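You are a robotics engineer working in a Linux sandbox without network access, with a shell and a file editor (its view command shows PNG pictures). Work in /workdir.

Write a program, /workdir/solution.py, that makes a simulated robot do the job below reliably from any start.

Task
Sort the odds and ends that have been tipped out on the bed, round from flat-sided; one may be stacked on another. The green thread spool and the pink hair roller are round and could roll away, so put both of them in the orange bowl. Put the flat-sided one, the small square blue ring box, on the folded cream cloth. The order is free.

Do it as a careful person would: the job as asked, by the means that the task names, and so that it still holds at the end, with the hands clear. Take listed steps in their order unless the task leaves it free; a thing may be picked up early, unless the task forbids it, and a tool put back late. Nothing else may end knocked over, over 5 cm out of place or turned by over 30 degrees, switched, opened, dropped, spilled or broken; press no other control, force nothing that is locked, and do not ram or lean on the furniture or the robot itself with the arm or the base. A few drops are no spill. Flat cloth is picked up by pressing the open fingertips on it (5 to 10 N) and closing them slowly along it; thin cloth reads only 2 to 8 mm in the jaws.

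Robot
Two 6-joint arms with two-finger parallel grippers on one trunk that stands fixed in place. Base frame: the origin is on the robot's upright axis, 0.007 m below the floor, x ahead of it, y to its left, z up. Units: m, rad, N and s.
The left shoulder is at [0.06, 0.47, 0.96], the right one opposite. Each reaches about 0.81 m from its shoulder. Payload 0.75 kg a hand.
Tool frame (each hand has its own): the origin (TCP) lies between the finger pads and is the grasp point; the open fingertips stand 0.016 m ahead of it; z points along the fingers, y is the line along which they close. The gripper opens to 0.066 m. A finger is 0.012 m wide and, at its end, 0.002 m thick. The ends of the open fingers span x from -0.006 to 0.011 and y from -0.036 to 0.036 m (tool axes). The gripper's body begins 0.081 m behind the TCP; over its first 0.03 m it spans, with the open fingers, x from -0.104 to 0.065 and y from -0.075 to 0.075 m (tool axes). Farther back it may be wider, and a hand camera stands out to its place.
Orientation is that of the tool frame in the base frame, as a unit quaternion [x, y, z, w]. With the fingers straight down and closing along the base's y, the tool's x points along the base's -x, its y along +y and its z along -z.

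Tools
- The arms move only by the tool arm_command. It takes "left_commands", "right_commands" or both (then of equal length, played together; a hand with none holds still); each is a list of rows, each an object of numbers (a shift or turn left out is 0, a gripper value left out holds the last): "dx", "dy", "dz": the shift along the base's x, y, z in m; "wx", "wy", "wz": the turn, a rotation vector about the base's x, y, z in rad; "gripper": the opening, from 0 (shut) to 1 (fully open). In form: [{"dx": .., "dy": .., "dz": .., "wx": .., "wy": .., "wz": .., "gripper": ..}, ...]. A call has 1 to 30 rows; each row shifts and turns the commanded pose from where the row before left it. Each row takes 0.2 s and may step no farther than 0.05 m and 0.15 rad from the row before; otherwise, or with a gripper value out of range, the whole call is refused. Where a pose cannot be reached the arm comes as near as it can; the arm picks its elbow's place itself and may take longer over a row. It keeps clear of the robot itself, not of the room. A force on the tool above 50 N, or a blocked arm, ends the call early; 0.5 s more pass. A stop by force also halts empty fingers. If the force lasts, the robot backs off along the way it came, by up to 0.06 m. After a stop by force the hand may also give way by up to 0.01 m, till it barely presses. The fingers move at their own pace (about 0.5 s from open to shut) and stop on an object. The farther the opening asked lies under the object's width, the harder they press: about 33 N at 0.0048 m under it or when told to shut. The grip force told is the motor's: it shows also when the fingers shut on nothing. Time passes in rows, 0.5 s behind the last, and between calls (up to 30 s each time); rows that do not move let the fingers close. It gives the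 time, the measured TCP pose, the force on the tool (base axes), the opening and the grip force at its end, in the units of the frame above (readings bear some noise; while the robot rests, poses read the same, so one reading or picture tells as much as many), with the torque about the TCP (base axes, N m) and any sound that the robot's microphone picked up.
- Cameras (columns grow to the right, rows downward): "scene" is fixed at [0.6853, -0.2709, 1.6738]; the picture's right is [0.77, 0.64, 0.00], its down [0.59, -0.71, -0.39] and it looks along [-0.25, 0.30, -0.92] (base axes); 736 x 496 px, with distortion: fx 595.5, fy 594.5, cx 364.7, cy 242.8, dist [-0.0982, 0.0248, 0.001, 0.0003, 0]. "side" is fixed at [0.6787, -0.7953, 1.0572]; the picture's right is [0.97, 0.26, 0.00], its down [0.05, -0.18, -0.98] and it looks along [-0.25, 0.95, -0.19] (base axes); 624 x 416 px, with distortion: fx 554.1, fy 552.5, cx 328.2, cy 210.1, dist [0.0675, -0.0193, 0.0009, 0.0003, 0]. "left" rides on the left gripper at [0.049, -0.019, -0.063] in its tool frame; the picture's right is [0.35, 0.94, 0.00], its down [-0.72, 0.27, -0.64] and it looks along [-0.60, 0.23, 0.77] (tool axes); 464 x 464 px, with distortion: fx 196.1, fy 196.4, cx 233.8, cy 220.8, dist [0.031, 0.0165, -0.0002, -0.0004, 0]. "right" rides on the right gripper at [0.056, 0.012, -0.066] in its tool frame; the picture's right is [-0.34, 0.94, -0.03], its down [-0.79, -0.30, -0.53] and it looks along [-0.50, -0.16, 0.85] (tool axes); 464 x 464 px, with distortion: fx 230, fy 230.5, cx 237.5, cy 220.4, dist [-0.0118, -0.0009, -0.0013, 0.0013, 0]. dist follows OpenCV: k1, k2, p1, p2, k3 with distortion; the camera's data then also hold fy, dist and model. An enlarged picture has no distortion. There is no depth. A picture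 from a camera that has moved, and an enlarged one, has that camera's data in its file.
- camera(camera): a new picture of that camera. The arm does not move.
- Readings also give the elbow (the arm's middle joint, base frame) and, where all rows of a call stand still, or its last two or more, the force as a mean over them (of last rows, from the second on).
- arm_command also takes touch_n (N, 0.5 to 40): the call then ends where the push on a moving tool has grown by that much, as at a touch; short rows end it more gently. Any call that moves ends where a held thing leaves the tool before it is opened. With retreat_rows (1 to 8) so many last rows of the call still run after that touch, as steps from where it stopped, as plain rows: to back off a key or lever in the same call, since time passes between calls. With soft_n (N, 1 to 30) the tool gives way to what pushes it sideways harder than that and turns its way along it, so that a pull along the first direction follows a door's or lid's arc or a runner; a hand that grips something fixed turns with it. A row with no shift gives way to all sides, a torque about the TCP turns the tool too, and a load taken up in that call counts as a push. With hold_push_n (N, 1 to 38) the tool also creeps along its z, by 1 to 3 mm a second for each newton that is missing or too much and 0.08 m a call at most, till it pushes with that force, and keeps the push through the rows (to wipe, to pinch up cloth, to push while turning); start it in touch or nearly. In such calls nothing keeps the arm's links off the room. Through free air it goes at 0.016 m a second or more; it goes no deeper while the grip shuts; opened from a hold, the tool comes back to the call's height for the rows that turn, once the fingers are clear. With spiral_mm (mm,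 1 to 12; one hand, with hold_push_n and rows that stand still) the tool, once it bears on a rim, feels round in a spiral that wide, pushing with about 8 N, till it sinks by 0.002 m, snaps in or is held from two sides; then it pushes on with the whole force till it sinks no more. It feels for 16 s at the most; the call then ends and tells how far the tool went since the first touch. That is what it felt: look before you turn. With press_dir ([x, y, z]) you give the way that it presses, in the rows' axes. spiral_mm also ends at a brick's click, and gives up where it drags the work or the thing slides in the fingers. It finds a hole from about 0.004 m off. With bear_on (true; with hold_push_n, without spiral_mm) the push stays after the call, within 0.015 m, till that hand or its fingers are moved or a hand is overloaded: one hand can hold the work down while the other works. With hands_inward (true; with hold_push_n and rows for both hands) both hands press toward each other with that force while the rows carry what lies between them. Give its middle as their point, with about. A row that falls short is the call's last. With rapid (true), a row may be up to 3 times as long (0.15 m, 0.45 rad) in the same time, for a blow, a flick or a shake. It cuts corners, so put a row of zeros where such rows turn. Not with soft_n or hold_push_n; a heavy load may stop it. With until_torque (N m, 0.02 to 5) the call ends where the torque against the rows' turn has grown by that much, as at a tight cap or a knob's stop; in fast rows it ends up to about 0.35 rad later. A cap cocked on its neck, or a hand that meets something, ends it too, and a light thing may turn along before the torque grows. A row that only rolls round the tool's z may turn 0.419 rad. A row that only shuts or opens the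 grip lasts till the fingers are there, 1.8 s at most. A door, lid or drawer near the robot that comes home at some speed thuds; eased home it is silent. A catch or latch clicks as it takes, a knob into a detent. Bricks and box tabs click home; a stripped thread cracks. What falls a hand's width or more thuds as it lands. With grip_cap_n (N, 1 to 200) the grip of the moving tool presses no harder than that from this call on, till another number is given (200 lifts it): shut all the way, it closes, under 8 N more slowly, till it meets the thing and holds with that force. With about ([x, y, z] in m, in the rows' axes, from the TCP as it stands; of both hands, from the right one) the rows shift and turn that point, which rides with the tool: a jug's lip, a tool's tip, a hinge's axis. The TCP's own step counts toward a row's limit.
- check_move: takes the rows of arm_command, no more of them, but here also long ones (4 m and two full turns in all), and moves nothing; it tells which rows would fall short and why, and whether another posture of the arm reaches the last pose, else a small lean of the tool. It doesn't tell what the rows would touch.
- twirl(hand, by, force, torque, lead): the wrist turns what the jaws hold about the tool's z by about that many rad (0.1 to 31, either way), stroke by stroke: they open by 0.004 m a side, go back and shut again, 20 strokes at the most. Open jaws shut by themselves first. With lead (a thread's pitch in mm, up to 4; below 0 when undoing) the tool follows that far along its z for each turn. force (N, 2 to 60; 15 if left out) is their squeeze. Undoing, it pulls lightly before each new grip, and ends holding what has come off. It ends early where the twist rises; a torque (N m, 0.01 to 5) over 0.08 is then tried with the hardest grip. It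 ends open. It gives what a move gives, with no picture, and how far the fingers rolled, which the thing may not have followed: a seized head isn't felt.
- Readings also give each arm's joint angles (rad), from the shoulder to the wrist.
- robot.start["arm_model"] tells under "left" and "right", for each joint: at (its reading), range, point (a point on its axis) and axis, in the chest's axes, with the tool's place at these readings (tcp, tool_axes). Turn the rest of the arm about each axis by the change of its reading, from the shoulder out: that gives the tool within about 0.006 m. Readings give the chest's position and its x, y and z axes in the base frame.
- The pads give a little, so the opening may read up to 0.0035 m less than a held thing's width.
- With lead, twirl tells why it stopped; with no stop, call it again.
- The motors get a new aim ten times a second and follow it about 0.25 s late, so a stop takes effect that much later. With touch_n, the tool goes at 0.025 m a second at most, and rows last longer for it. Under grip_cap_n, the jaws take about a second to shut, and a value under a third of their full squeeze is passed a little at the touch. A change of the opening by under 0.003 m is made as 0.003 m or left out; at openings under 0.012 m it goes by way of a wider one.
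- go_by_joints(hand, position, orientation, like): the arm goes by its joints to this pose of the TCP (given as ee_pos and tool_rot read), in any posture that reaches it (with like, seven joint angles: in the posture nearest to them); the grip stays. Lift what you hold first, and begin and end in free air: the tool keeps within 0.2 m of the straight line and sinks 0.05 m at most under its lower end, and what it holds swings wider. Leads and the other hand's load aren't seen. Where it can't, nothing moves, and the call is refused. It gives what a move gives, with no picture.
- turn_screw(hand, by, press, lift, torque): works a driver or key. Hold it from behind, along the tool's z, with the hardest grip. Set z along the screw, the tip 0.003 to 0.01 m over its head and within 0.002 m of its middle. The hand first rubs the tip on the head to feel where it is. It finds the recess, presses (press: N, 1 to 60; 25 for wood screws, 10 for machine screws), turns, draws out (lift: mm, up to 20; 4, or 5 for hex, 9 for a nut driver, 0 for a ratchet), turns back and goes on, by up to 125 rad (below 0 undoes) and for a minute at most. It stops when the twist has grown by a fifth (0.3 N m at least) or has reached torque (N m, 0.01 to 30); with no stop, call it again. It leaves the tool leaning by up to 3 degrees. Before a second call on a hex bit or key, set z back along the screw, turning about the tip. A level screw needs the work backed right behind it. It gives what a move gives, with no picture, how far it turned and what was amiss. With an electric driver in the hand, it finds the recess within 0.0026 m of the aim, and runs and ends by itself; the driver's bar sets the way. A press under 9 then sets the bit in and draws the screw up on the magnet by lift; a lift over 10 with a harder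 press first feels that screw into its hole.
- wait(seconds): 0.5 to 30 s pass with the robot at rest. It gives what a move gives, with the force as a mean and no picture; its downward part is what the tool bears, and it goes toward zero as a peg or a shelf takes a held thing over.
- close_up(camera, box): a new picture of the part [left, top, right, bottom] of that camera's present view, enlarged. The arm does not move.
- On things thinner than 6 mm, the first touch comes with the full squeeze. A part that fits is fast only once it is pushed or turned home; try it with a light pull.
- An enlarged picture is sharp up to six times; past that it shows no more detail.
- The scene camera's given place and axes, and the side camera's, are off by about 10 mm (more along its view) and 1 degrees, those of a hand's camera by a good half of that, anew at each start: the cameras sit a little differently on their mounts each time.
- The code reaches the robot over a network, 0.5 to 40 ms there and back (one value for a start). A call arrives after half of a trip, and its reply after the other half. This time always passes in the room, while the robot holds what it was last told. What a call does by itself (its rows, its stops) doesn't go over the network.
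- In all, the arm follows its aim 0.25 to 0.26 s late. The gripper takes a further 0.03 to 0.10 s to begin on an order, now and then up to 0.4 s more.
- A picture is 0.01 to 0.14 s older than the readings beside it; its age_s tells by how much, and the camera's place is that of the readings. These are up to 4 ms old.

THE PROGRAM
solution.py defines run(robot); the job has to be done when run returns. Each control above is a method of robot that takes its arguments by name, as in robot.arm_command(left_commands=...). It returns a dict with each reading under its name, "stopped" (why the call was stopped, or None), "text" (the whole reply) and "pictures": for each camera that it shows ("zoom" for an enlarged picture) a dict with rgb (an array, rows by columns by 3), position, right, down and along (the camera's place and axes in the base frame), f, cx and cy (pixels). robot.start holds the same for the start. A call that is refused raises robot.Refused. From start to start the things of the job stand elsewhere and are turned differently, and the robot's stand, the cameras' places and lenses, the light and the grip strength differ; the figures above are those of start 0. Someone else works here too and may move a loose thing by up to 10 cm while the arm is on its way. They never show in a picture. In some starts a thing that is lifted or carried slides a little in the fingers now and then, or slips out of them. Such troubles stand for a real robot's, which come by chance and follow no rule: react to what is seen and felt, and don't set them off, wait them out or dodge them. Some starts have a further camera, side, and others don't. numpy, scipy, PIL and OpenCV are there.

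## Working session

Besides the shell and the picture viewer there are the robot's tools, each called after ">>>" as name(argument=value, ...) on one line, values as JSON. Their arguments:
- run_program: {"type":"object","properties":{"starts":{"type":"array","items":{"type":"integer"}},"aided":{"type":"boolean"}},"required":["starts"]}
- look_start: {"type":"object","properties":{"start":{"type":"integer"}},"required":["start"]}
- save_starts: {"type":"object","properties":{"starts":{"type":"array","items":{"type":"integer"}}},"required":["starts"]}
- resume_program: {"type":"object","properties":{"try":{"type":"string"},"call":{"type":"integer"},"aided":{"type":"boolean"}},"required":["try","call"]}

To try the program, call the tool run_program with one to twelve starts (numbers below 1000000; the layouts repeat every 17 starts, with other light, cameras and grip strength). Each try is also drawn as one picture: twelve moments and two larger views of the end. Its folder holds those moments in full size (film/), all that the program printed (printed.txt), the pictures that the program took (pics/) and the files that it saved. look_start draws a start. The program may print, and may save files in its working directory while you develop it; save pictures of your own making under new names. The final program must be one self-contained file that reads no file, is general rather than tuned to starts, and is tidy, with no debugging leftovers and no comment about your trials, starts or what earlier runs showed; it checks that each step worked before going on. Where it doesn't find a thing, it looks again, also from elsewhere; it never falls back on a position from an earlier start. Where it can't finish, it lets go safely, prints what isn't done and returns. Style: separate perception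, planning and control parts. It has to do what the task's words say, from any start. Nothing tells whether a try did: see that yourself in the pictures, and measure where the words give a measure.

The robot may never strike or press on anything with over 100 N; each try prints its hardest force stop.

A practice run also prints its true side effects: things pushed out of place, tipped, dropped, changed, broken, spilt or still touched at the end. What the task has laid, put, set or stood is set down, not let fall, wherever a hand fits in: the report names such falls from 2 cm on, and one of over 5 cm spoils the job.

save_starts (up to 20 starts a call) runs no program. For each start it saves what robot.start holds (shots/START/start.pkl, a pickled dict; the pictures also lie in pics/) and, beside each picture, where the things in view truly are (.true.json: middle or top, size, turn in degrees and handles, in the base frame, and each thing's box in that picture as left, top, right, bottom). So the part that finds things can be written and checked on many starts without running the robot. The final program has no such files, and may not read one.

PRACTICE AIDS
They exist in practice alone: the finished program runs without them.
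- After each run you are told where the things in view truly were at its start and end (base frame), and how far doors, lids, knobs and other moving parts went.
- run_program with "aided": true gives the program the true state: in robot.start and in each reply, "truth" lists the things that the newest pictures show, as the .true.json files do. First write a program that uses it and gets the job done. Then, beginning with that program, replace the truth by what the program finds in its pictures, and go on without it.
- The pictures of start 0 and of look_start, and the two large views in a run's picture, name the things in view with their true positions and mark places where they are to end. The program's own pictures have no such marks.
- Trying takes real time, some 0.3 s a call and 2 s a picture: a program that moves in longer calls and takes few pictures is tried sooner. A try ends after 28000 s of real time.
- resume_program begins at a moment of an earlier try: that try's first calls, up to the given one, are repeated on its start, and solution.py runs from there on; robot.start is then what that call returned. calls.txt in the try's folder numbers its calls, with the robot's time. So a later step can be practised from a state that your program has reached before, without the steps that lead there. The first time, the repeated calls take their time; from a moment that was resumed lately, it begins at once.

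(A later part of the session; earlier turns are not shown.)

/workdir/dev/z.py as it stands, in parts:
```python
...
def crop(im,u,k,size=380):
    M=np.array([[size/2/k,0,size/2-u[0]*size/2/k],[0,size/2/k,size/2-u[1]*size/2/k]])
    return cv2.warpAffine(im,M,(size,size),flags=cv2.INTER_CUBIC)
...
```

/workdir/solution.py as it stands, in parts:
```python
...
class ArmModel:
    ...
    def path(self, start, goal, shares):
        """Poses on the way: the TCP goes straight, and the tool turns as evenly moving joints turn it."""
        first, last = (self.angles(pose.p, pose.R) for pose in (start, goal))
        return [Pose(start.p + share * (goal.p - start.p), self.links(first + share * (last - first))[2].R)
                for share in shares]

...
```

>>> run_program(starts=[3000,3001,3002,3003,3004,3005,3006,3007,3008,3009,3010,3011])

```text
start 3000: the program ran to its end; ended at 182 s after 157 calls; force stops 0; side effects: none; picture: runs/017_start3000/film.png
truly, at the start (base frame, m): thread spool middle [0.43, -0.11, 0.772], turned -3.0 degrees; drip bowl middle [0.439, -0.344, 0.726], turned -10.0 degrees; hair roller middle [0.459, -0.247, 0.703], turned -155.0 degrees; ring box middle [0.431, -0.109, 0.716], turned -6.0 degrees; polishing cloth middle [0.489, 0.076, 0.708], turned -6.0 degrees; ring box lid middle [0.43, -0.11, 0.736], turned to -0.0 degrees (shut 0.0, open 100.0); cork middle [0.538, -0.215, 0.704], turned -36.0 degrees
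truly, at the end (base frame, m): thread spool middle [0.414, -0.358, 0.71], turned -13.0 degrees; drip bowl middle [0.438, -0.345, 0.726], turned -10.0 degrees; hair roller middle [0.437, -0.317, 0.703], turned -37.0 degrees; ring box middle [0.481, 0.066, 0.725], turned -31.0 degrees; polishing cloth middle [0.488, 0.076, 0.707], turned -6.0 degrees
truly, parts that move: ring box lid turns from 0 (shut) to 100 (open) degrees: -0 at the start, -0 to -0 on the way, -0 at the end
Done: the spool and the roller are in the bowl, the ring box is on the cloth.

start 3001: the program ran to its end; ended at 167 s after 145 calls; force stops 0; side effects: none; picture: runs/017_start3001/film.png
truly, at the start (base frame, m): thread spool middle [0.47, -0.117, 0.786], turned 0.0 degrees; drip bowl middle [0.498, -0.348, 0.741], turned -2.0 degrees; hair roller middle [0.493, -0.201, 0.743], turned -119.0 degrees; ring box middle [0.471, -0.117, 0.731], turned 0.0 degrees; polishing cloth middle [0.509, 0.073, 0.722], turned 0.0 degrees; ring box lid middle [0.47, -0.118, 0.751], turned to -0.0 degrees (shut 0.0, open 100.0); cork middle [0.569, -0.219, 0.717], turned -1.0 degrees
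truly, at the end (base frame, m): thread spool middle [0.475, -0.382, 0.722], turned 15.0 degrees; drip bowl middle [0.498, -0.348, 0.741], turned -2.0 degrees; hair roller middle [0.5, -0.329, 0.731], turned 74.0 degrees; ring box middle [0.495, 0.063, 0.738], turned -31.0 degrees; polishing cloth middle [0.509, 0.073, 0.722], turned 0.0 degrees
truly, parts that move: ring box lid turns from 0 (shut) to 100 (open) degrees: -0 at the start, -0 to -0 on the way, -0 at the end
Done: the spool and the roller are in the bowl, the ring box is on the cloth.

start 3002: the program ran to its end; ended at 212 s after 144 calls; force stops 0; side effects: none; picture: runs/017_start3002/film.png
truly, at the start (base frame, m): thread spool middle [0.437, 0.092, 0.78], turned 41.0 degrees; drip bowl middle [0.606, -0.065, 0.735], turned 31.0 degrees; hair roller middle [0.47, 0.004, 0.736], turned 163.0 degrees; ring box middle [0.437, 0.093, 0.725], turned 39.0 degrees; polishing cloth middle [0.348, 0.265, 0.716], turned 39.0 degrees; ring box lid middle [0.436, 0.092, 0.745], turned to -0.0 degrees (shut 0.0, open 100.0); cork middle [0.574, 0.089, 0.712], turned 80.0 degrees
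truly, at the end (base frame, m): thread spool middle [0.588, -0.093, 0.718], turned 30.0 degrees; drip bowl middle [0.606, -0.065, 0.735], turned 31.0 degrees; hair roller middle [0.627, -0.043, 0.727], turned -137.0 degrees; ring box middle [0.348, 0.264, 0.734], turned 46.0 degrees; polishing cloth middle [0.348, 0.265, 0.716], turned 39.0 degrees; ring box lid middle [0.347, 0.262, 0.754], turned to -0.0 degrees (shut 0.0, open 100.0)
truly, parts that move: ring box lid turns from 0 (shut) to 100 (open) degrees: -0 at the start, -0 to -0 on the way, -0 at the end
Done: the spool and the roller are in the bowl, the ring box is on the cloth.

start 3003: the program ran to its end; ended at 170 s after 149 calls; force stops 0; side effects: none; picture: runs/017_start3003/film.png
truly, at the start (base frame, m): thread spool middle [0.422, -0.082, 0.784], turned 2.0 degrees; drip bowl middle [0.452, -0.314, 0.739], turned 0.0 degrees; hair roller middle [0.385, -0.137, 0.743], turned 88.0 degrees; ring box middle [0.422, -0.081, 0.729], turned -1.0 degrees; polishing cloth middle [0.464, 0.108, 0.72], turned -1.0 degrees; ring box lid middle [0.421, -0.082, 0.749], turned to -0.0 degrees (shut 0.0, open 100.0); cork middle [0.488, -0.171, 0.714], turned -40.0 degrees
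truly, at the end (base frame, m): thread spool middle [0.421, -0.336, 0.721], turned -59.0 degrees; drip bowl middle [0.453, -0.314, 0.739], turned 0.0 degrees; hair roller middle [0.472, -0.313, 0.729], turned 66.0 degrees; ring box middle [0.463, 0.102, 0.738], turned 0.0 degrees; polishing cloth middle [0.464, 0.108, 0.72], turned -1.0 degrees
truly, parts that move: ring box lid turns from 0 (shut) to 100 (open) degrees: -0 at the start, -0 to -0 on the way, -0 at the end
Done: the spool and the roller are in the bowl, the ring box is on the cloth.

start 3004: the simulator could not run this start; take another

start 3005: the program ran to its end; ended at 186 s after 162 calls; force stops 0; side effects: none; picture: runs/017_start3005/film.png
truly, at the start (base frame, m): thread spool middle [0.458, -0.066, 0.784], turned -1.0 degrees; drip bowl middle [0.485, -0.294, 0.738], turned -12.0 degrees; hair roller middle [0.466, -0.141, 0.742], turned -159.0 degrees; ring box middle [0.459, -0.066, 0.728], turned -1.0 degrees; polishing cloth middle [0.501, 0.123, 0.719], turned -1.0 degrees; ring box lid middle [0.458, -0.067, 0.748], turned to -0.0 degrees (shut 0.0, open 100.0); cork middle [0.573, -0.165, 0.715], turned 34.0 degrees
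truly, at the end (base frame, m): thread spool middle [0.474, -0.306, 0.723], turned -57.0 degrees; drip bowl middle [0.485, -0.294, 0.738], turned -12.0 degrees; hair roller middle [0.513, -0.275, 0.731], turned -161.0 degrees; ring box middle [0.49, 0.098, 0.736], turned -31.0 degrees; polishing cloth middle [0.501, 0.123, 0.719], turned -1.0 degrees
truly, parts that move: ring box lid turns from 0 (shut) to 100 (open) degrees: -0 at the start, -0 to -0 on the way, -0 at the end
Looking again: the ring box is harder to take than it seemed
Done: the spool and the roller are in the bowl, the ring box is on the cloth.

start 3006: the program ran to its end; ended at 170 s after 147 calls; force stops 0; side effects: none; picture: runs/017_start3006/film.png
truly, at the start (base frame, m): thread spool middle [0.412, -0.105, 0.785], turned 10.0 degrees; drip bowl middle [0.48, -0.333, 0.74], turned 7.0 degrees; hair roller middle [0.425, -0.184, 0.743], turned 177.0 degrees; ring box middle [0.412, -0.105, 0.729], turned 7.0 degrees; polishing cloth middle [0.436, 0.094, 0.721], turned 10.0 degrees; ring box lid middle [0.41, -0.105, 0.75], turned to -0.0 degrees (shut 0.0, open 100.0); cork middle [0.513, -0.214, 0.715], turned 52.0 degrees
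truly, at the end (base frame, m): thread spool middle [0.446, -0.355, 0.722], turned -19.0 degrees; drip bowl middle [0.48, -0.333, 0.74], turned 7.0 degrees; hair roller middle [0.5, -0.334, 0.73], turned 144.0 degrees; ring box middle [0.433, 0.084, 0.739], turned -31.0 degrees; polishing cloth middle [0.435, 0.094, 0.721], turned 10.0 degrees
truly, parts that move: ring box lid turns from 0 (shut) to 100 (open) degrees: -0 at the start, -0 to -0 on the way, -0 at the end
Done: the spool and the roller are in the bowl, the ring box is on the cloth.

start 3007: the program ran to its end; ended at 175 s after 154 calls; force stops 0; side effects: none; picture: runs/017_start3007/film.png
truly, at the start (base frame, m): thread spool middle [0.485, -0.051, 0.781], turned 9.0 degrees; drip bowl middle [0.549, -0.282, 0.735], turned 6.0 degrees; hair roller middle [0.47, -0.128, 0.738], turned -55.0 degrees; ring box middle [0.487, -0.052, 0.725], turned 6.0 degrees; polishing cloth middle [0.502, 0.141, 0.716], turned 6.0 degrees; ring box lid middle [0.485, -0.052, 0.745], turned to -0.0 degrees (shut 0.0, open 100.0); cork middle [0.603, -0.126, 0.712], turned 26.0 degrees
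truly, at the end (base frame, m): thread spool middle [0.519, -0.282, 0.72], turned 69.0 degrees; drip bowl middle [0.549, -0.282, 0.735], turned 6.0 degrees; hair roller middle [0.577, -0.298, 0.724], turned -112.0 degrees; ring box middle [0.5, 0.14, 0.735], turned 41.0 degrees; polishing cloth middle [0.502, 0.142, 0.716], turned 6.0 degrees
truly, parts that move: ring box lid turns from 0 (shut) to 100 (open) degrees: -0 at the start, -0 to -0 on the way, -0 at the end
Done: the spool and the roller are in the bowl, the ring box is on the cloth.

start 3008: the program ran to its end; ended at 167 s after 143 calls; force stops 0; side effects: none; picture: runs/017_start3008/film.png
truly, at the start (base frame, m): thread spool middle [0.43, -0.037, 0.768], turned 8.0 degrees; drip bowl middle [0.491, -0.261, 0.723], turned 18.0 degrees; hair roller middle [0.417, -0.12, 0.725], turned 121.0 degrees; ring box middle [0.43, -0.037, 0.712], turned 5.0 degrees; polishing cloth middle [0.451, 0.156, 0.704], turned 5.0 degrees; cork middle [0.546, -0.122, 0.699], turned -30.0 degrees; ring box lid middle [0.428, -0.037, 0.732], turned to -0.0 degrees (shut 0.0, open 100.0)
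truly, at the end (base frame, m): thread spool middle [0.477, -0.287, 0.706], turned 108.0 degrees; drip bowl middle [0.491, -0.261, 0.723], turned 18.0 degrees; hair roller middle [0.471, -0.234, 0.713], turned 19.0 degrees; ring box middle [0.449, 0.155, 0.722], turned 15.0 degrees; polishing cloth middle [0.451, 0.156, 0.704], turned 5.0 degrees
truly, parts that move: ring box lid turns from 0 (shut) to 100 (open) degrees: -0 at the start, -0 to -0 on the way, -0 at the end
Done: the spool and the roller are in the bowl, the ring box is on the cloth.

start 3009: the program ran to its end; ended at 176 s after 157 calls; force stops 0; side effects: none; picture: runs/017_start3009/film.png
truly, at the start (base frame, m): thread spool middle [0.552, 0.019, 0.785], turned 6.0 degrees; drip bowl middle [0.607, -0.212, 0.74], turned 5.0 degrees; hair roller middle [0.549, -0.043, 0.744], turned -41.0 degrees; ring box middle [0.551, 0.02, 0.729], turned 3.0 degrees; polishing cloth middle [0.577, 0.212, 0.72], turned 3.0 degrees; ring box lid middle [0.55, 0.019, 0.749], turned to -0.0 degrees (shut 0.0, open 100.0); cork middle [0.638, -0.072, 0.715], turned -9.0 degrees
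truly, at the end (base frame, m): thread spool middle [0.621, -0.215, 0.727], turned -19.0 degrees; drip bowl middle [0.609, -0.211, 0.74], turned 5.0 degrees; hair roller middle [0.572, -0.219, 0.725], turned -100.0 degrees; ring box middle [0.577, 0.201, 0.738], turned 12.0 degrees; polishing cloth middle [0.577, 0.212, 0.72], turned 3.0 degrees
truly, parts that move: ring box lid turns from 0 (shut) to 100 (open) degrees: -0 at the start, -0 to -0 on the way, -0 at the end
Done: the spool and the roller are in the bowl, the ring box is on the cloth.

start 3010: the program ran to its end; ended at 168 s after 146 calls; force stops 0; side effects: none; picture: runs/017_start3010/film.png
truly, at the start (base frame, m): thread spool middle [0.448, -0.081, 0.786], turned 6.0 degrees; drip bowl middle [0.504, -0.311, 0.741], turned 0.0 degrees; hair roller middle [0.447, -0.165, 0.743], turned -142.0 degrees; ring box middle [0.448, -0.082, 0.73], turned 4.0 degrees; polishing cloth middle [0.474, 0.11, 0.721], turned 4.0 degrees; ring box lid middle [0.447, -0.082, 0.75], turned to -0.0 degrees (shut 0.0, open 100.0); cork middle [0.542, -0.165, 0.716], turned -12.0 degrees
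truly, at the end (base frame, m): thread spool middle [0.491, -0.31, 0.727], turned -32.0 degrees; drip bowl middle [0.504, -0.311, 0.741], turned 0.0 degrees; hair roller middle [0.537, -0.311, 0.732], turned -155.0 degrees; ring box middle [0.473, 0.105, 0.74], turned -4.0 degrees; polishing cloth middle [0.474, 0.111, 0.721], turned 4.0 degrees
truly, parts that move: ring box lid turns from 0 (shut) to 100 (open) degrees: -0 at the start, -0 to -0 on the way, -0 at the end
Done: the spool and the roller are in the bowl, the ring box is on the cloth.

start 3011: the program ran to its end; ended at 179 s after 148 calls; force stops 0; side effects: none; picture: runs/017_start3011/film.png
truly, at the start (base frame, m): thread spool middle [0.418, -0.139, 0.787], turned -4.0 degrees; drip bowl middle [0.422, -0.369, 0.742], turned -13.0 degrees; hair roller middle [0.457, -0.278, 0.719], turned -154.0 degrees; ring box middle [0.419, -0.138, 0.732], turned -7.0 degrees; polishing cloth middle [0.478, 0.046, 0.723], turned -7.0 degrees; cork middle [0.509, -0.253, 0.718], turned -44.0 degrees; ring box lid middle [0.417, -0.138, 0.752], turned to -0.0 degrees (shut 0.0, open 100.0)
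truly, at the end (base frame, m): thread spool middle [0.389, -0.391, 0.723], turned 2.0 degrees; drip bowl middle [0.424, -0.369, 0.742], turned -13.0 degrees; hair roller middle [0.425, -0.362, 0.717], turned -70.0 degrees; ring box middle [0.465, 0.035, 0.74], turned -30.0 degrees; polishing cloth middle [0.477, 0.047, 0.723], turned -6.0 degrees
truly, parts that move: ring box lid turns from 0 (shut) to 100 (open) degrees: -0 at the start, -0 to -0 on the way, -0 at the end
Done: the spool and the roller are in the bowl, the ring box is on the cloth.
```

```bash
cd /workdir; for d in runs/017_start*; do echo "$(basename $d): $(cut -c1-70 $d/printed.txt | tr '\n' ';')"; done
```

```text
017_start3000: Done: the spool and the roller are in the bowl, the ring box is on the;
017_start3001: Done: the spool and the roller are in the bowl, the ring box is on the;
017_start3002: Done: the spool and the roller are in the bowl, the ring box is on the;
017_start3003: Done: the spool and the roller are in the bowl, the ring box is on the;
017_start3005: Looking again: the ring box is harder to take than it seemed;Done: the spool and the roller are in the bowl, the ring box is on the;
017_start3006: Done: the spool and the roller are in the bowl, the ring box is on the;
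017_start3007: Done: the spool and the roller are in the bowl, the ring box is on the;
017_start3008: Done: the spool and the roller are in the bowl, the ring box is on the;
017_start3009: Done: the spool and the roller are in the bowl, the ring box is on the;
017_start3010: Done: the spool and the roller are in the bowl, the ring box is on the;
017_start3011: Done: the spool and the roller are in the bowl, the ring box is on the;
```

```bash
cd /workdir && md5sum solution.py && ls runs | tail -15 && ls runs/017_start3005 && cat runs/017_start3005/printed.txt
```

```text
8099b34f171b53e5d8a89a3267427022  solution.py
rep_start0
rep_start1
rep_start11
rep_start13
rep_start146
rep_start2
rep_start20
rep_start23
rep_start29
rep_start3
rep_start42
rep_start44
rep_start5
rep_start8
rep_start9
calls.txt
film
film.png
pics
printed.txt
solution.py
Looking again: the ring box is harder to take than it seemed
Done: the spool and the roller are in the bowl, the ring box is on the cloth.
```

View /workdir/runs/017_start3005/film.png

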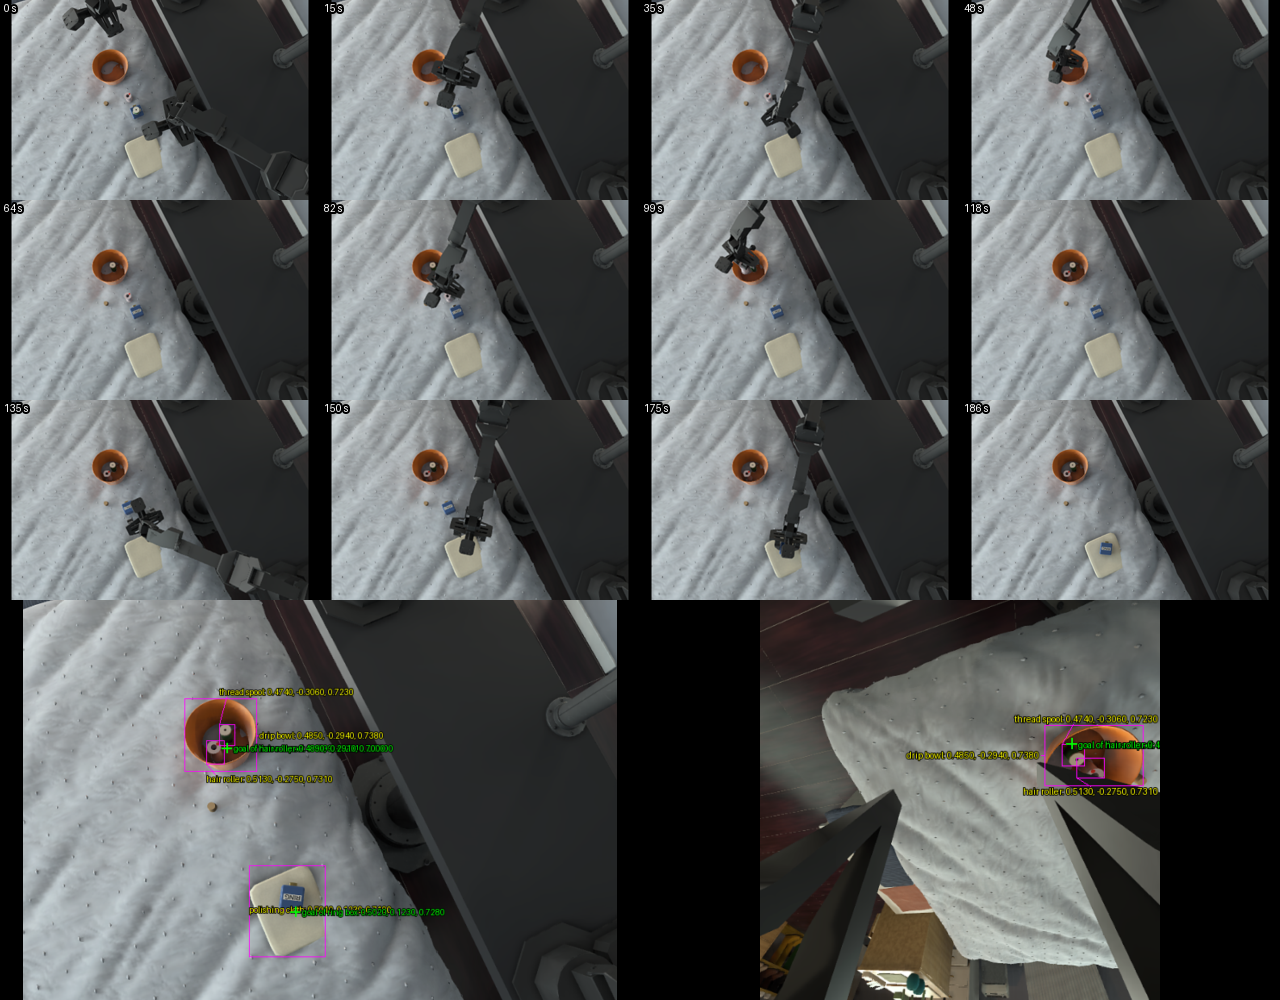

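>>> run_program(starts=[3012,3013,3014,3015,3016,3021,3038,3053,3070,3019,3022,3023])

```text
start 3012: the program ran to its end; ended at 184 s after 152 calls; force stops 0; side effects: none; picture: runs/018_start3012/film.png
truly, at the start (base frame, m): thread spool middle [0.398, -0.136, 0.781], turned -3.0 degrees; drip bowl middle [0.414, -0.368, 0.736], turned -15.0 degrees; hair roller middle [0.361, -0.212, 0.738], turned -106.0 degrees; ring box middle [0.398, -0.135, 0.725], turned -6.0 degrees; polishing cloth middle [0.453, 0.05, 0.717], turned -6.0 degrees; ring box lid middle [0.396, -0.136, 0.746], turned to -0.0 degrees (shut 0.0, open 100.0); cork middle [0.499, -0.224, 0.713], turned 31.0 degrees
truly, at the end (base frame, m): thread spool middle [0.387, -0.368, 0.72], turned -53.0 degrees; drip bowl middle [0.414, -0.368, 0.736], turned -15.0 degrees; hair roller middle [0.43, -0.397, 0.724], turned 74.0 degrees; ring box middle [0.442, 0.038, 0.734], turned -29.0 degrees; polishing cloth middle [0.453, 0.05, 0.717], turned -6.0 degrees
truly, parts that move: ring box lid turns from 0 (shut) to 100 (open) degrees: -0 at the start, -0 to -0 on the way, -0 at the end
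Done: the spool and the roller are in the bowl, the ring box is on the cloth.

start 3013: the program ran to its end; ended at 186 s after 152 calls; force stops 0; side effects: none; picture: runs/018_start3013/film.png
truly, at the start (base frame, m): thread spool middle [0.414, -0.121, 0.78], turned -3.0 degrees; drip bowl middle [0.434, -0.359, 0.735], turned -5.0 degrees; hair roller middle [0.387, -0.197, 0.738], turned -130.0 degrees; ring box middle [0.415, -0.121, 0.725], turned -6.0 degrees; polishing cloth middle [0.47, 0.065, 0.716], turned -6.0 degrees; ring box lid middle [0.414, -0.121, 0.745], turned to -0.0 degrees (shut 0.0, open 100.0); cork middle [0.505, -0.212, 0.711], turned -18.0 degrees
truly, at the end (base frame, m): thread spool middle [0.419, -0.361, 0.72], turned -118.0 degrees; drip bowl middle [0.434, -0.359, 0.735], turned -5.0 degrees; hair roller middle [0.453, -0.345, 0.727], turned -160.0 degrees; ring box middle [0.455, 0.054, 0.732], turned -30.0 degrees; polishing cloth middle [0.47, 0.065, 0.716], turned -6.0 degrees
truly, parts that move: ring box lid turns from 0 (shut) to 100 (open) degrees: -0 at the start, -0 to -0 on the way, -0 at the end
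Done: the spool and the roller are in the bowl, the ring box is on the cloth.

start 3014: the program ran to its end; ended at 165 s after 141 calls; force stops 0; side effects: none; picture: runs/018_start3014/film.png
truly, at the start (base frame, m): thread spool middle [0.45, -0.122, 0.774], turned 0.0 degrees; drip bowl middle [0.471, -0.358, 0.728], turned -3.0 degrees; hair roller middle [0.453, -0.19, 0.733], turned 104.0 degrees; ring box middle [0.451, -0.121, 0.718], turned -3.0 degrees; polishing cloth middle [0.498, 0.067, 0.71], turned -3.0 degrees; ring box lid middle [0.449, -0.121, 0.739], turned to -0.0 degrees (shut 0.0, open 100.0); cork middle [0.557, -0.237, 0.705], turned -4.0 degrees
truly, at the end (base frame, m): thread spool middle [0.448, -0.373, 0.712], turned -1.0 degrees; drip bowl middle [0.473, -0.358, 0.729], turned -3.0 degrees; hair roller middle [0.472, -0.329, 0.719], turned 126.0 degrees; ring box middle [0.489, 0.05, 0.727], turned -30.0 degrees; polishing cloth middle [0.497, 0.067, 0.71], turned -3.0 degrees
truly, parts that move: ring box lid turns from 0 (shut) to 100 (open) degrees: -0 at the start, -0 to -0 on the way, -0 at the end
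Done: the spool and the roller are in the bowl, the ring box is on the cloth.

start 3015: the program ran to its end; ended at 168 s after 147 calls; force stops 0; side effects: none; picture: runs/018_start3015/film.png
truly, at the start (base frame, m): thread spool middle [0.48, -0.134, 0.783], turned 0.0 degrees; drip bowl middle [0.512, -0.37, 0.738], turned -2.0 degrees; hair roller middle [0.446, -0.228, 0.738], turned -39.0 degrees; ring box middle [0.48, -0.133, 0.728], turned -2.0 degrees; polishing cloth middle [0.525, 0.055, 0.719], turned -2.0 degrees; ring box lid middle [0.478, -0.134, 0.748], turned to -0.0 degrees (shut 0.0, open 100.0); cork middle [0.572, -0.236, 0.714], turned 3.0 degrees
truly, at the end (base frame, m): thread spool middle [0.485, -0.384, 0.721], turned 34.0 degrees; drip bowl middle [0.512, -0.37, 0.738], turned -2.0 degrees; hair roller middle [0.546, -0.371, 0.73], turned -68.0 degrees; ring box middle [0.512, 0.048, 0.736], turned -45.0 degrees; polishing cloth middle [0.525, 0.055, 0.719], turned -2.0 degrees
truly, parts that move: ring box lid turns from 0 (shut) to 100 (open) degrees: -0 at the start, -0 to -0 on the way, -0 at the end
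Done: the spool and the roller are in the bowl, the ring box is on the cloth.

start 3016: the program ran to its end; ended at 168 s after 143 calls; force stops 0; side effects: none; picture: runs/018_start3016/film.png
truly, at the start (base frame, m): thread spool middle [0.465, -0.089, 0.769], turned 3.0 degrees; drip bowl middle [0.5, -0.325, 0.723], turned 0.0 degrees; hair roller middle [0.444, -0.154, 0.728], turned -84.0 degrees; ring box middle [0.466, -0.089, 0.713], turned 0.0 degrees; polishing cloth middle [0.502, 0.101, 0.704], turned 0.0 degrees; ring box lid middle [0.464, -0.089, 0.733], turned to -0.0 degrees (shut 0.0, open 100.0); cork middle [0.561, -0.159, 0.7], turned -10.0 degrees
truly, at the end (base frame, m): thread spool middle [0.462, -0.329, 0.706], turned -104.0 degrees; drip bowl middle [0.502, -0.325, 0.723], turned 0.0 degrees; hair roller middle [0.518, -0.324, 0.713], turned -89.0 degrees; ring box middle [0.491, 0.072, 0.72], turned -30.0 degrees; polishing cloth middle [0.501, 0.102, 0.704], turned 0.0 degrees
truly, parts that move: ring box lid turns from 0 (shut) to 100 (open) degrees: -0 at the start, -0 to -0 on the way, -0 at the end
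Done: the spool and the roller are in the bowl, the ring box is on the cloth.

start 3021: the program ran to its end; ended at 172 s after 150 calls; force stops 0; side effects: none; picture: runs/018_start3021/film.png
truly, at the start (base frame, m): thread spool middle [0.471, -0.083, 0.773], turned -2.0 degrees; drip bowl middle [0.498, -0.32, 0.728], turned -3.0 degrees; hair roller middle [0.466, -0.175, 0.73], turned -53.0 degrees; ring box middle [0.471, -0.083, 0.718], turned -4.0 degrees; polishing cloth middle [0.521, 0.104, 0.709], turned -4.0 degrees; ring box lid middle [0.47, -0.084, 0.738], turned to -0.0 degrees (shut 0.0, open 100.0); cork middle [0.57, -0.161, 0.705], turned -17.0 degrees
truly, at the end (base frame, m): thread spool middle [0.476, -0.334, 0.712], turned 56.0 degrees; drip bowl middle [0.502, -0.319, 0.729], turned -2.0 degrees; hair roller middle [0.516, -0.306, 0.72], turned -32.0 degrees; ring box middle [0.507, 0.079, 0.725], turned -46.0 degrees; polishing cloth middle [0.517, 0.107, 0.708], turned -2.0 degrees
truly, parts that move: ring box lid turns from 0 (shut) to 100 (open) degrees: -0 at the start, -0 to -0 on the way, -0 at the end
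Done: the spool and the roller are in the bowl, the ring box is on the cloth.

start 3038: the simulator could not run this start; take another

start 3053: the program ran to its end; ended at 194 s after 143 calls; force stops 0; side effects: none; picture: runs/018_start3053/film.png
truly, at the start (base frame, m): thread spool middle [0.436, 0.092, 0.78], turned 42.0 degrees; drip bowl middle [0.606, -0.065, 0.735], turned 31.0 degrees; hair roller middle [0.47, 0.004, 0.736], turned 163.0 degrees; ring box middle [0.437, 0.093, 0.725], turned 39.0 degrees; polishing cloth middle [0.348, 0.265, 0.716], turned 39.0 degrees; ring box lid middle [0.436, 0.092, 0.745], turned to -0.0 degrees (shut 0.0, open 100.0); cork middle [0.574, 0.089, 0.712], turned 80.0 degrees
truly, at the end (base frame, m): thread spool middle [0.607, -0.095, 0.718], turned 28.0 degrees; drip bowl middle [0.606, -0.065, 0.735], turned 31.0 degrees; hair roller middle [0.588, -0.055, 0.725], turned 111.0 degrees; ring box middle [0.345, 0.264, 0.734], turned -1.0 degrees; polishing cloth middle [0.348, 0.265, 0.716], turned 39.0 degrees; ring box lid middle [0.344, 0.262, 0.754], turned to -0.0 degrees (shut 0.0, open 100.0)
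truly, parts that move: ring box lid turns from 0 (shut) to 100 (open) degrees: -0 at the start, -0 to -0 on the way, -0 at the end
Done: the spool and the roller are in the bowl, the ring box is on the cloth.

start 3070: the program ran to its end; ended at 182 s after 136 calls; force stops 0; side effects: none; picture: runs/018_start3070/film.png
truly, at the start (base frame, m): thread spool middle [0.436, 0.093, 0.78], turned 40.0 degrees; drip bowl middle [0.606, -0.064, 0.735], turned 32.0 degrees; hair roller middle [0.47, 0.004, 0.736], turned 163.0 degrees; ring box middle [0.437, 0.093, 0.725], turned 39.0 degrees; polishing cloth middle [0.348, 0.265, 0.716], turned 39.0 degrees; ring box lid middle [0.436, 0.092, 0.745], turned to -0.0 degrees (shut 0.0, open 100.0); cork middle [0.574, 0.089, 0.712], turned 80.0 degrees
truly, at the end (base frame, m): thread spool middle [0.618, -0.098, 0.703], turned -68.0 degrees; drip bowl middle [0.606, -0.064, 0.735], turned 32.0 degrees; hair roller middle [0.588, -0.055, 0.725], turned 131.0 degrees; ring box middle [0.35, 0.262, 0.734], turned 45.0 degrees; polishing cloth middle [0.348, 0.265, 0.716], turned 39.0 degrees; ring box lid middle [0.349, 0.259, 0.754], turned to -0.0 degrees (shut 0.0, open 100.0)
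truly, parts that move: ring box lid turns from 0 (shut) to 100 (open) degrees: -0 at the start, -0 to -0 on the way, -0 at the end
Done: the spool and the roller are in the bowl, the ring box is on the cloth.

start 3019: the program ran to its end; ended at 180 s after 135 calls; force stops 0; side effects: none; picture: runs/018_start3019/film.png
truly, at the start (base frame, m): thread spool middle [0.437, 0.092, 0.78], turned 41.0 degrees; drip bowl middle [0.606, -0.065, 0.735], turned 31.0 degrees; hair roller middle [0.47, 0.004, 0.736], turned 163.0 degrees; ring box middle [0.437, 0.093, 0.725], turned 39.0 degrees; polishing cloth middle [0.348, 0.265, 0.716], turned 39.0 degrees; ring box lid middle [0.436, 0.092, 0.745], turned to -0.0 degrees (shut 0.0, open 100.0); cork middle [0.574, 0.089, 0.712], turned 80.0 degrees
truly, at the end (base frame, m): thread spool middle [0.61, -0.089, 0.719], turned 38.0 degrees; drip bowl middle [0.606, -0.065, 0.735], turned 31.0 degrees; hair roller middle [0.574, -0.058, 0.724], turned 108.0 degrees; ring box middle [0.349, 0.262, 0.734], turned 45.0 degrees; polishing cloth middle [0.347, 0.265, 0.716], turned 39.0 degrees; ring box lid middle [0.348, 0.26, 0.754], turned to -0.0 degrees (shut 0.0, open 100.0)
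truly, parts that move: ring box lid turns from 0 (shut) to 100 (open) degrees: -0 at the start, -0 to -0 on the way, -0 at the end
Done: the spool and the roller are in the bowl, the ring box is on the cloth.

start 3022: the program ran to its end; ended at 193 s after 156 calls; force stops 0; side effects: none; picture: runs/018_start3022/film.png
truly, at the start (base frame, m): thread spool middle [0.46, -0.067, 0.784], turned 1.0 degrees; drip bowl middle [0.485, -0.294, 0.739], turned -11.0 degrees; hair roller middle [0.466, -0.14, 0.742], turned -159.0 degrees; ring box middle [0.459, -0.066, 0.728], turned -1.0 degrees; polishing cloth middle [0.501, 0.123, 0.719], turned -1.0 degrees; ring box lid middle [0.457, -0.067, 0.748], turned to -0.0 degrees (shut 0.0, open 100.0); cork middle [0.573, -0.165, 0.715], turned 34.0 degrees
truly, at the end (base frame, m): thread spool middle [0.455, -0.293, 0.723], turned -151.0 degrees; drip bowl middle [0.487, -0.293, 0.739], turned -11.0 degrees; hair roller middle [0.5, -0.295, 0.728], turned -170.0 degrees; ring box middle [0.501, 0.116, 0.738], turned 29.0 degrees; polishing cloth middle [0.501, 0.123, 0.719], turned -1.0 degrees
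truly, parts that move: ring box lid turns from 0 (shut) to 100 (open) degrees: -0 at the start, -0 to -0 on the way, -0 at the end
Done: the spool and the roller are in the bowl, the ring box is on the cloth.

start 3023: the program ran to its end; ended at 164 s after 142 calls; force stops 0; side effects: none; picture: runs/018_start3023/film.png
truly, at the start (base frame, m): thread spool middle [0.412, -0.105, 0.785], turned 9.0 degrees; drip bowl middle [0.48, -0.334, 0.74], turned 6.0 degrees; hair roller middle [0.425, -0.184, 0.743], turned 177.0 degrees; ring box middle [0.412, -0.105, 0.729], turned 7.0 degrees; polishing cloth middle [0.436, 0.094, 0.721], turned 10.0 degrees; ring box lid middle [0.41, -0.105, 0.75], turned to -0.0 degrees (shut 0.0, open 100.0); cork middle [0.513, -0.214, 0.715], turned 52.0 degrees
truly, at the end (base frame, m): thread spool middle [0.46, -0.346, 0.724], turned -44.0 degrees; drip bowl middle [0.48, -0.334, 0.74], turned 6.0 degrees; hair roller middle [0.489, -0.305, 0.732], turned -161.0 degrees; ring box middle [0.426, 0.081, 0.738], turned -31.0 degrees; polishing cloth middle [0.436, 0.094, 0.721], turned 10.0 degrees
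truly, parts that move: ring box lid turns from 0 (shut) to 100 (open) degrees: -0 at the start, -0 to -0 on the way, -0 at the end
Done: the spool and the roller are in the bowl, the ring box is on the cloth.
```

View /workdir/runs/018_start3070/film.png

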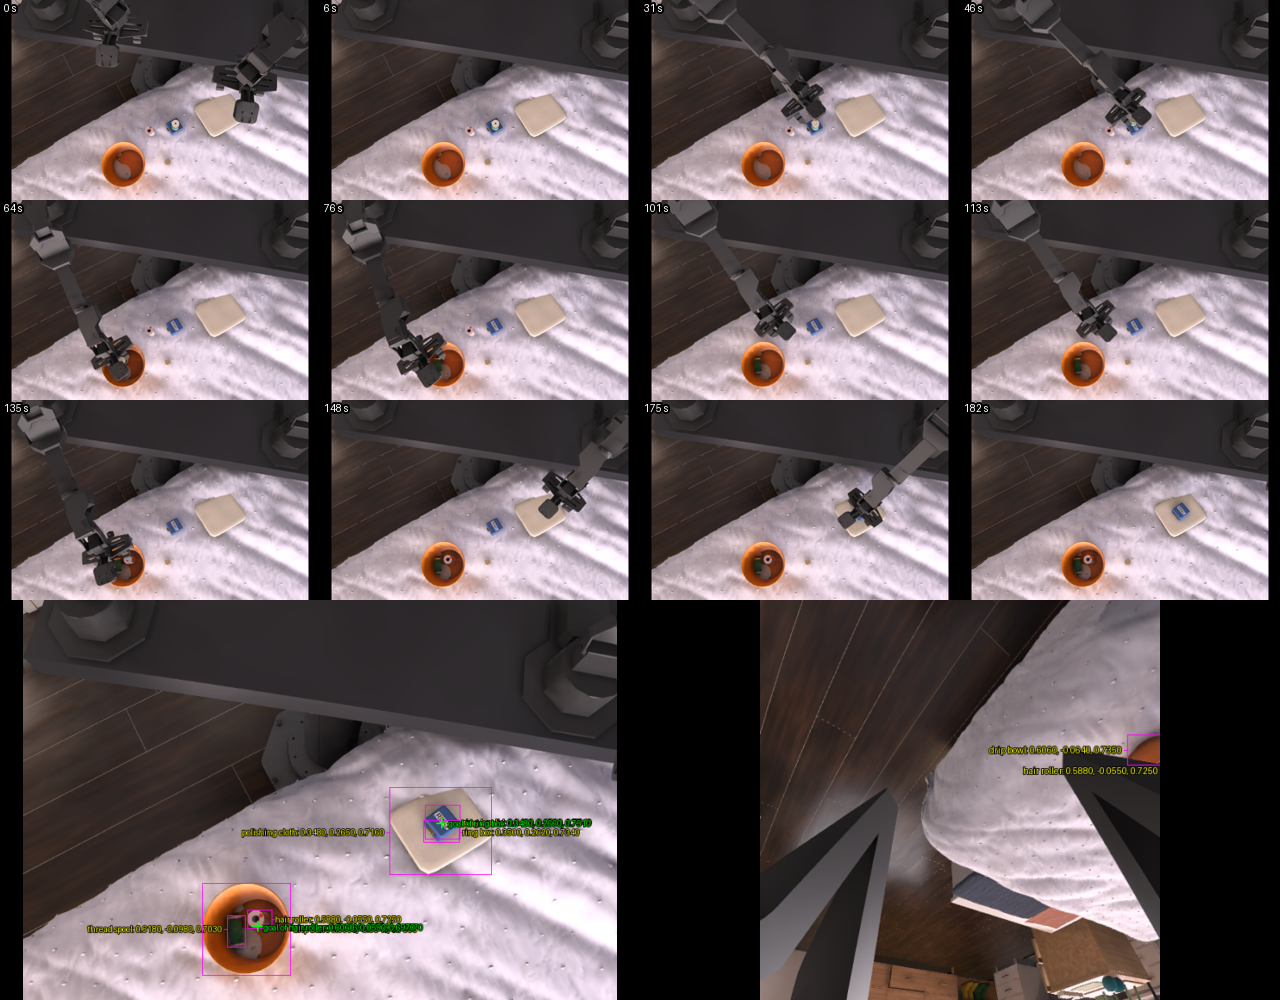

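```bash
cd /workdir && ls runs/018_start3070/film && python3 - <<'E'
from PIL import Image, ImageDraw
import glob,os
ds=[d for d in sorted(glob.glob('runs/017_start*')+glob.glob('runs/018_start*')) if os.path.exists(d+'/film.png')]
print(len(ds))
W,H=300,300
sheet=Image.new('RGB',(W*6,H*4))
for i,d in enumerate(ds):
    im=Image.open(d+'/film.png').convert('RGB')
    c=im.crop((20,600,620,1000)).crop((40,0,440,400)).resize((W,H),Image.LANCZOS)
    ImageDraw.Draw(c).text((4,4),d.split('start')[1],fill=(255,0,0))
    sheet.paste(c,((i%6)*W,(i//6)*H))
sheet.save('/workdir/dev/ends_sheet.png')
E
for d in runs/017_start* runs/018_start*; do echo "$d: $(tr '\n' '|' < $d/printed.txt 2>/dev/null)"; done; md5sum solution.py; grep -nE "open\(|pickle|truth|imwrite|\.save\(|DEBUG|start [0-9]" solution.py
```

```text
00_0s.png
01_6s.png
02_31s.png
03_46s.png
04_64s.png
05_76s.png
06_101s.png
07_113s.png
08_135s.png
09_148s.png
10_175s.png
11_182s.png
22
runs/017_start3000: Done: the spool and the roller are in the bowl, the ring box is on the cloth.|
runs/017_start3001: Done: the spool and the roller are in the bowl, the ring box is on the cloth.|
runs/017_start3002: Done: the spool and the roller are in the bowl, the ring box is on the cloth.|
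runs/017_start3003: Done: the spool and the roller are in the bowl, the ring box is on the cloth.|
runs/017_start3005: Looking again: the ring box is harder to take than it seemed|Done: the spool and the roller are in the bowl, the ring box is on the cloth.|
runs/017_start3006: Done: the spool and the roller are in the bowl, the ring box is on the cloth.|
runs/017_start3007: Done: the spool and the roller are in the bowl, the ring box is on the cloth.|
runs/017_start3008: Done: the spool and the roller are in the bowl, the ring box is on the cloth.|
runs/017_start3009: Done: the spool and the roller are in the bowl, the ring box is on the cloth.|
runs/017_start3010: Done: the spool and the roller are in the bowl, the ring box is on the cloth.|
runs/017_start3011: Done: the spool and the roller are in the bowl, the ring box is on the cloth.|
runs/018_start3012: Done: the spool and the roller are in the bowl, the ring box is on the cloth.|
runs/018_start3013: Done: the spool and the roller are in the bowl, the ring box is on the cloth.|
runs/018_start3014: Done: the spool and the roller are in the bowl, the ring box is on the cloth.|
runs/018_start3015: Done: the spool and the roller are in the bowl, the ring box is on the cloth.|
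runs/018_start3016: Done: the spool and the roller are in the bowl, the ring box is on the cloth.|
runs/018_start3019: Done: the spool and the roller are in the bowl, the ring box is on the cloth.|
runs/018_start3021: Done: the spool and the roller are in the bowl, the ring box is on the cloth.|
runs/018_start3022: Done: the spool and the roller are in the bowl, the ring box is on the cloth.|
runs/018_start3023: Done: the spool and the roller are in the bowl, the ring box is on the cloth.|
runs/018_start3053: Done: the spool and the roller are in the bowl, the ring box is on the cloth.|
runs/018_start3070: Done: the spool and the roller are in the bowl, the ring box is on the cloth.|
8099b34f171b53e5d8a89a3267427022  solution.py
```

View /workdir/dev/ends_sheet.png

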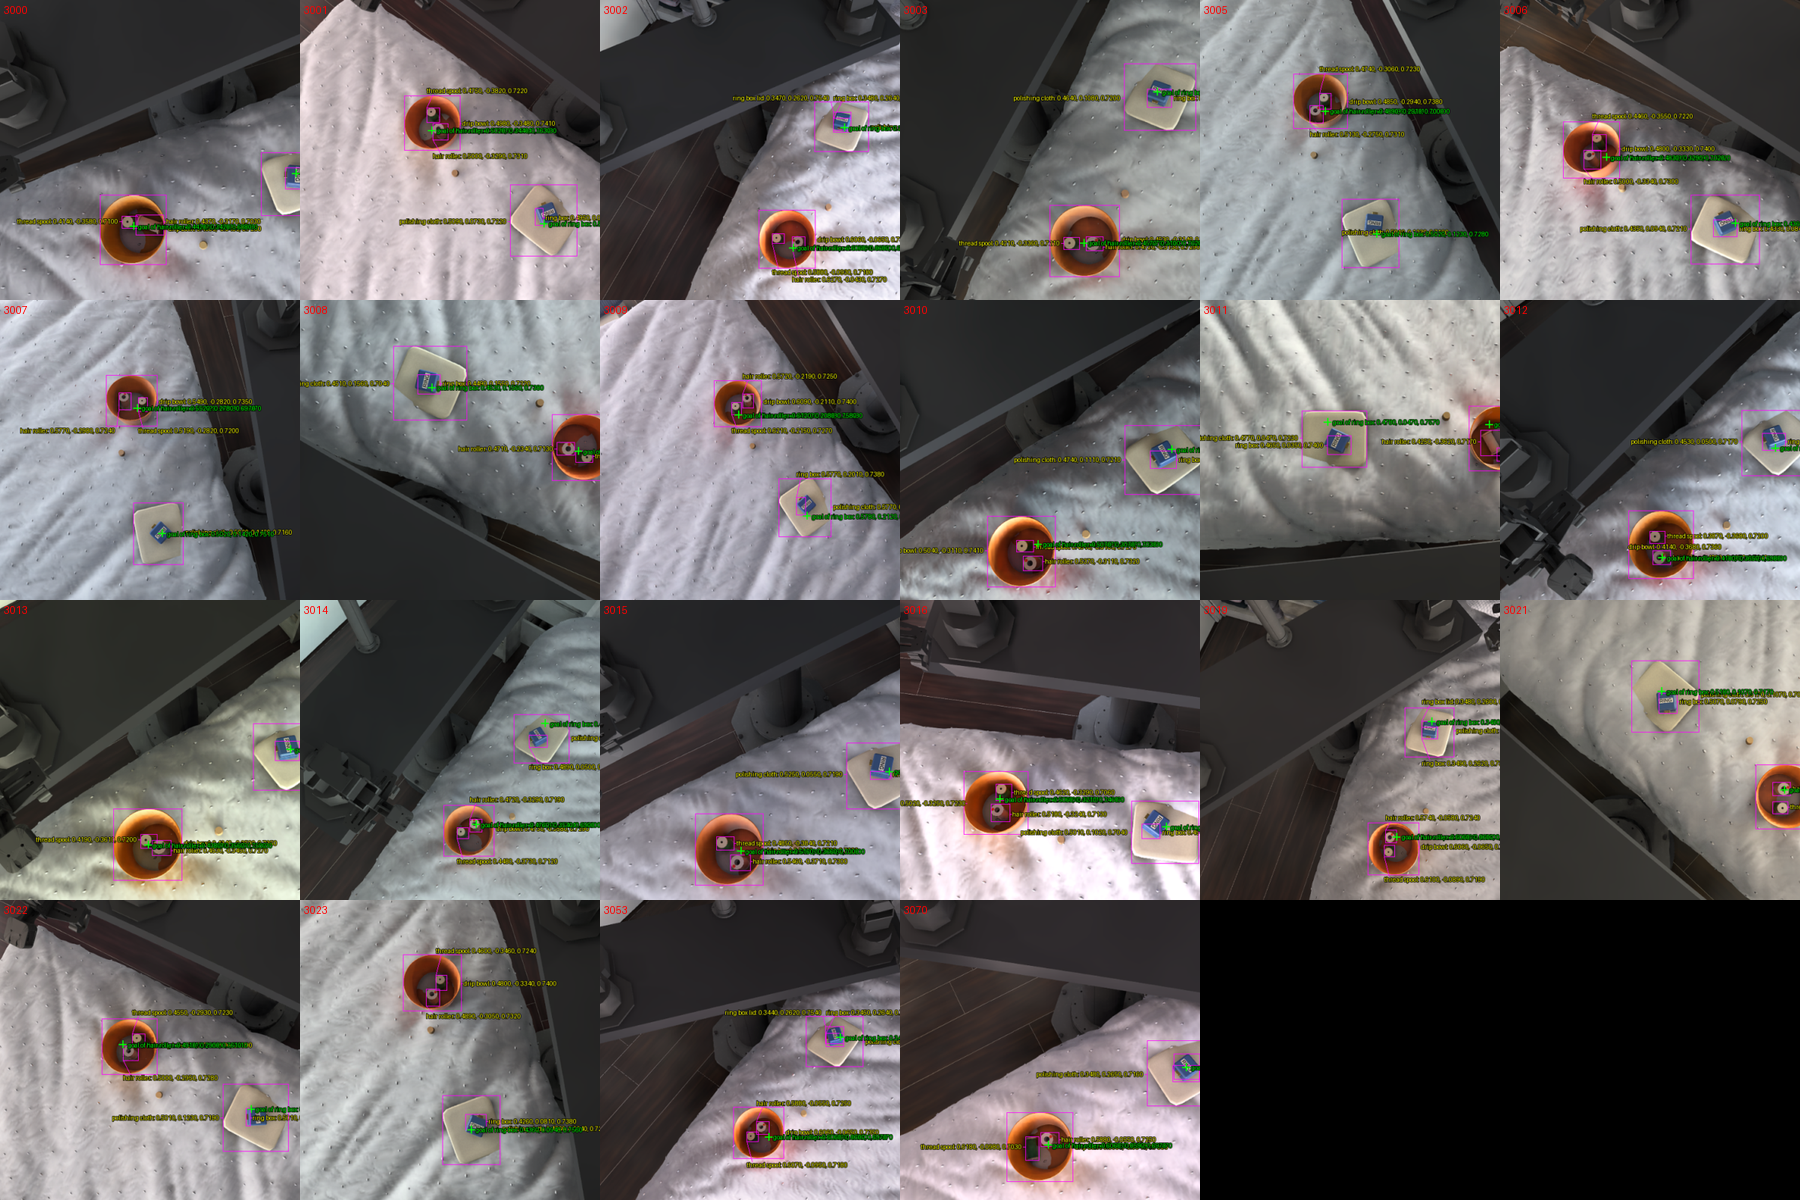

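```bash
cd /workdir && python3 - <<'E'
from PIL import Image, ImageDraw
import glob,numpy as np,cv2,os
ds=[d for d in sorted(glob.glob('runs/017_start*')+glob.glob('runs/018_start*')) if os.path.exists(d+'/film.png')]
S=280
sheet=Image.new('RGB',(S*6,S*4))
for i,d in enumerate(ds):
    im=Image.open(sorted(glob.glob(d+'/film/*.png'))[-1]).convert('RGB')
    a=np.array(im);h=cv2.cvtColor(a,cv2.COLOR_RGB2HSV)
    m=((h[...,0]>4)&(h[...,0]<22)&(h[...,1]>140)&(h[...,2]>80)).astype(np.uint8)
    m=cv2.morphologyEx(m,cv2.MORPH_CLOSE,np.ones((9,9),np.uint8))
    n,l,st,c=cv2.connectedComponentsWithStats(m)
    k=1+np.argmax(st[1:,4]);x,y,w,hh=st[k,:4];cx,cy=x+w/2,y+hh/2
    t=im.crop((int(cx-70),int(cy-70),int(cx+70),int(cy+70))).resize((S,S),Image.LANCZOS)
    t=Image.fromarray((255*(np.array(t)/255.)**0.7).astype(np.uint8))
    ImageDraw.Draw(t).text((4,4),d.split('start')[1],fill=(255,0,0))
    sheet.paste(t,((i%6)*S,(i//6)*S))
sheet.save('dev/bowls_sheet.png')
E
```

```text
(no output)
```

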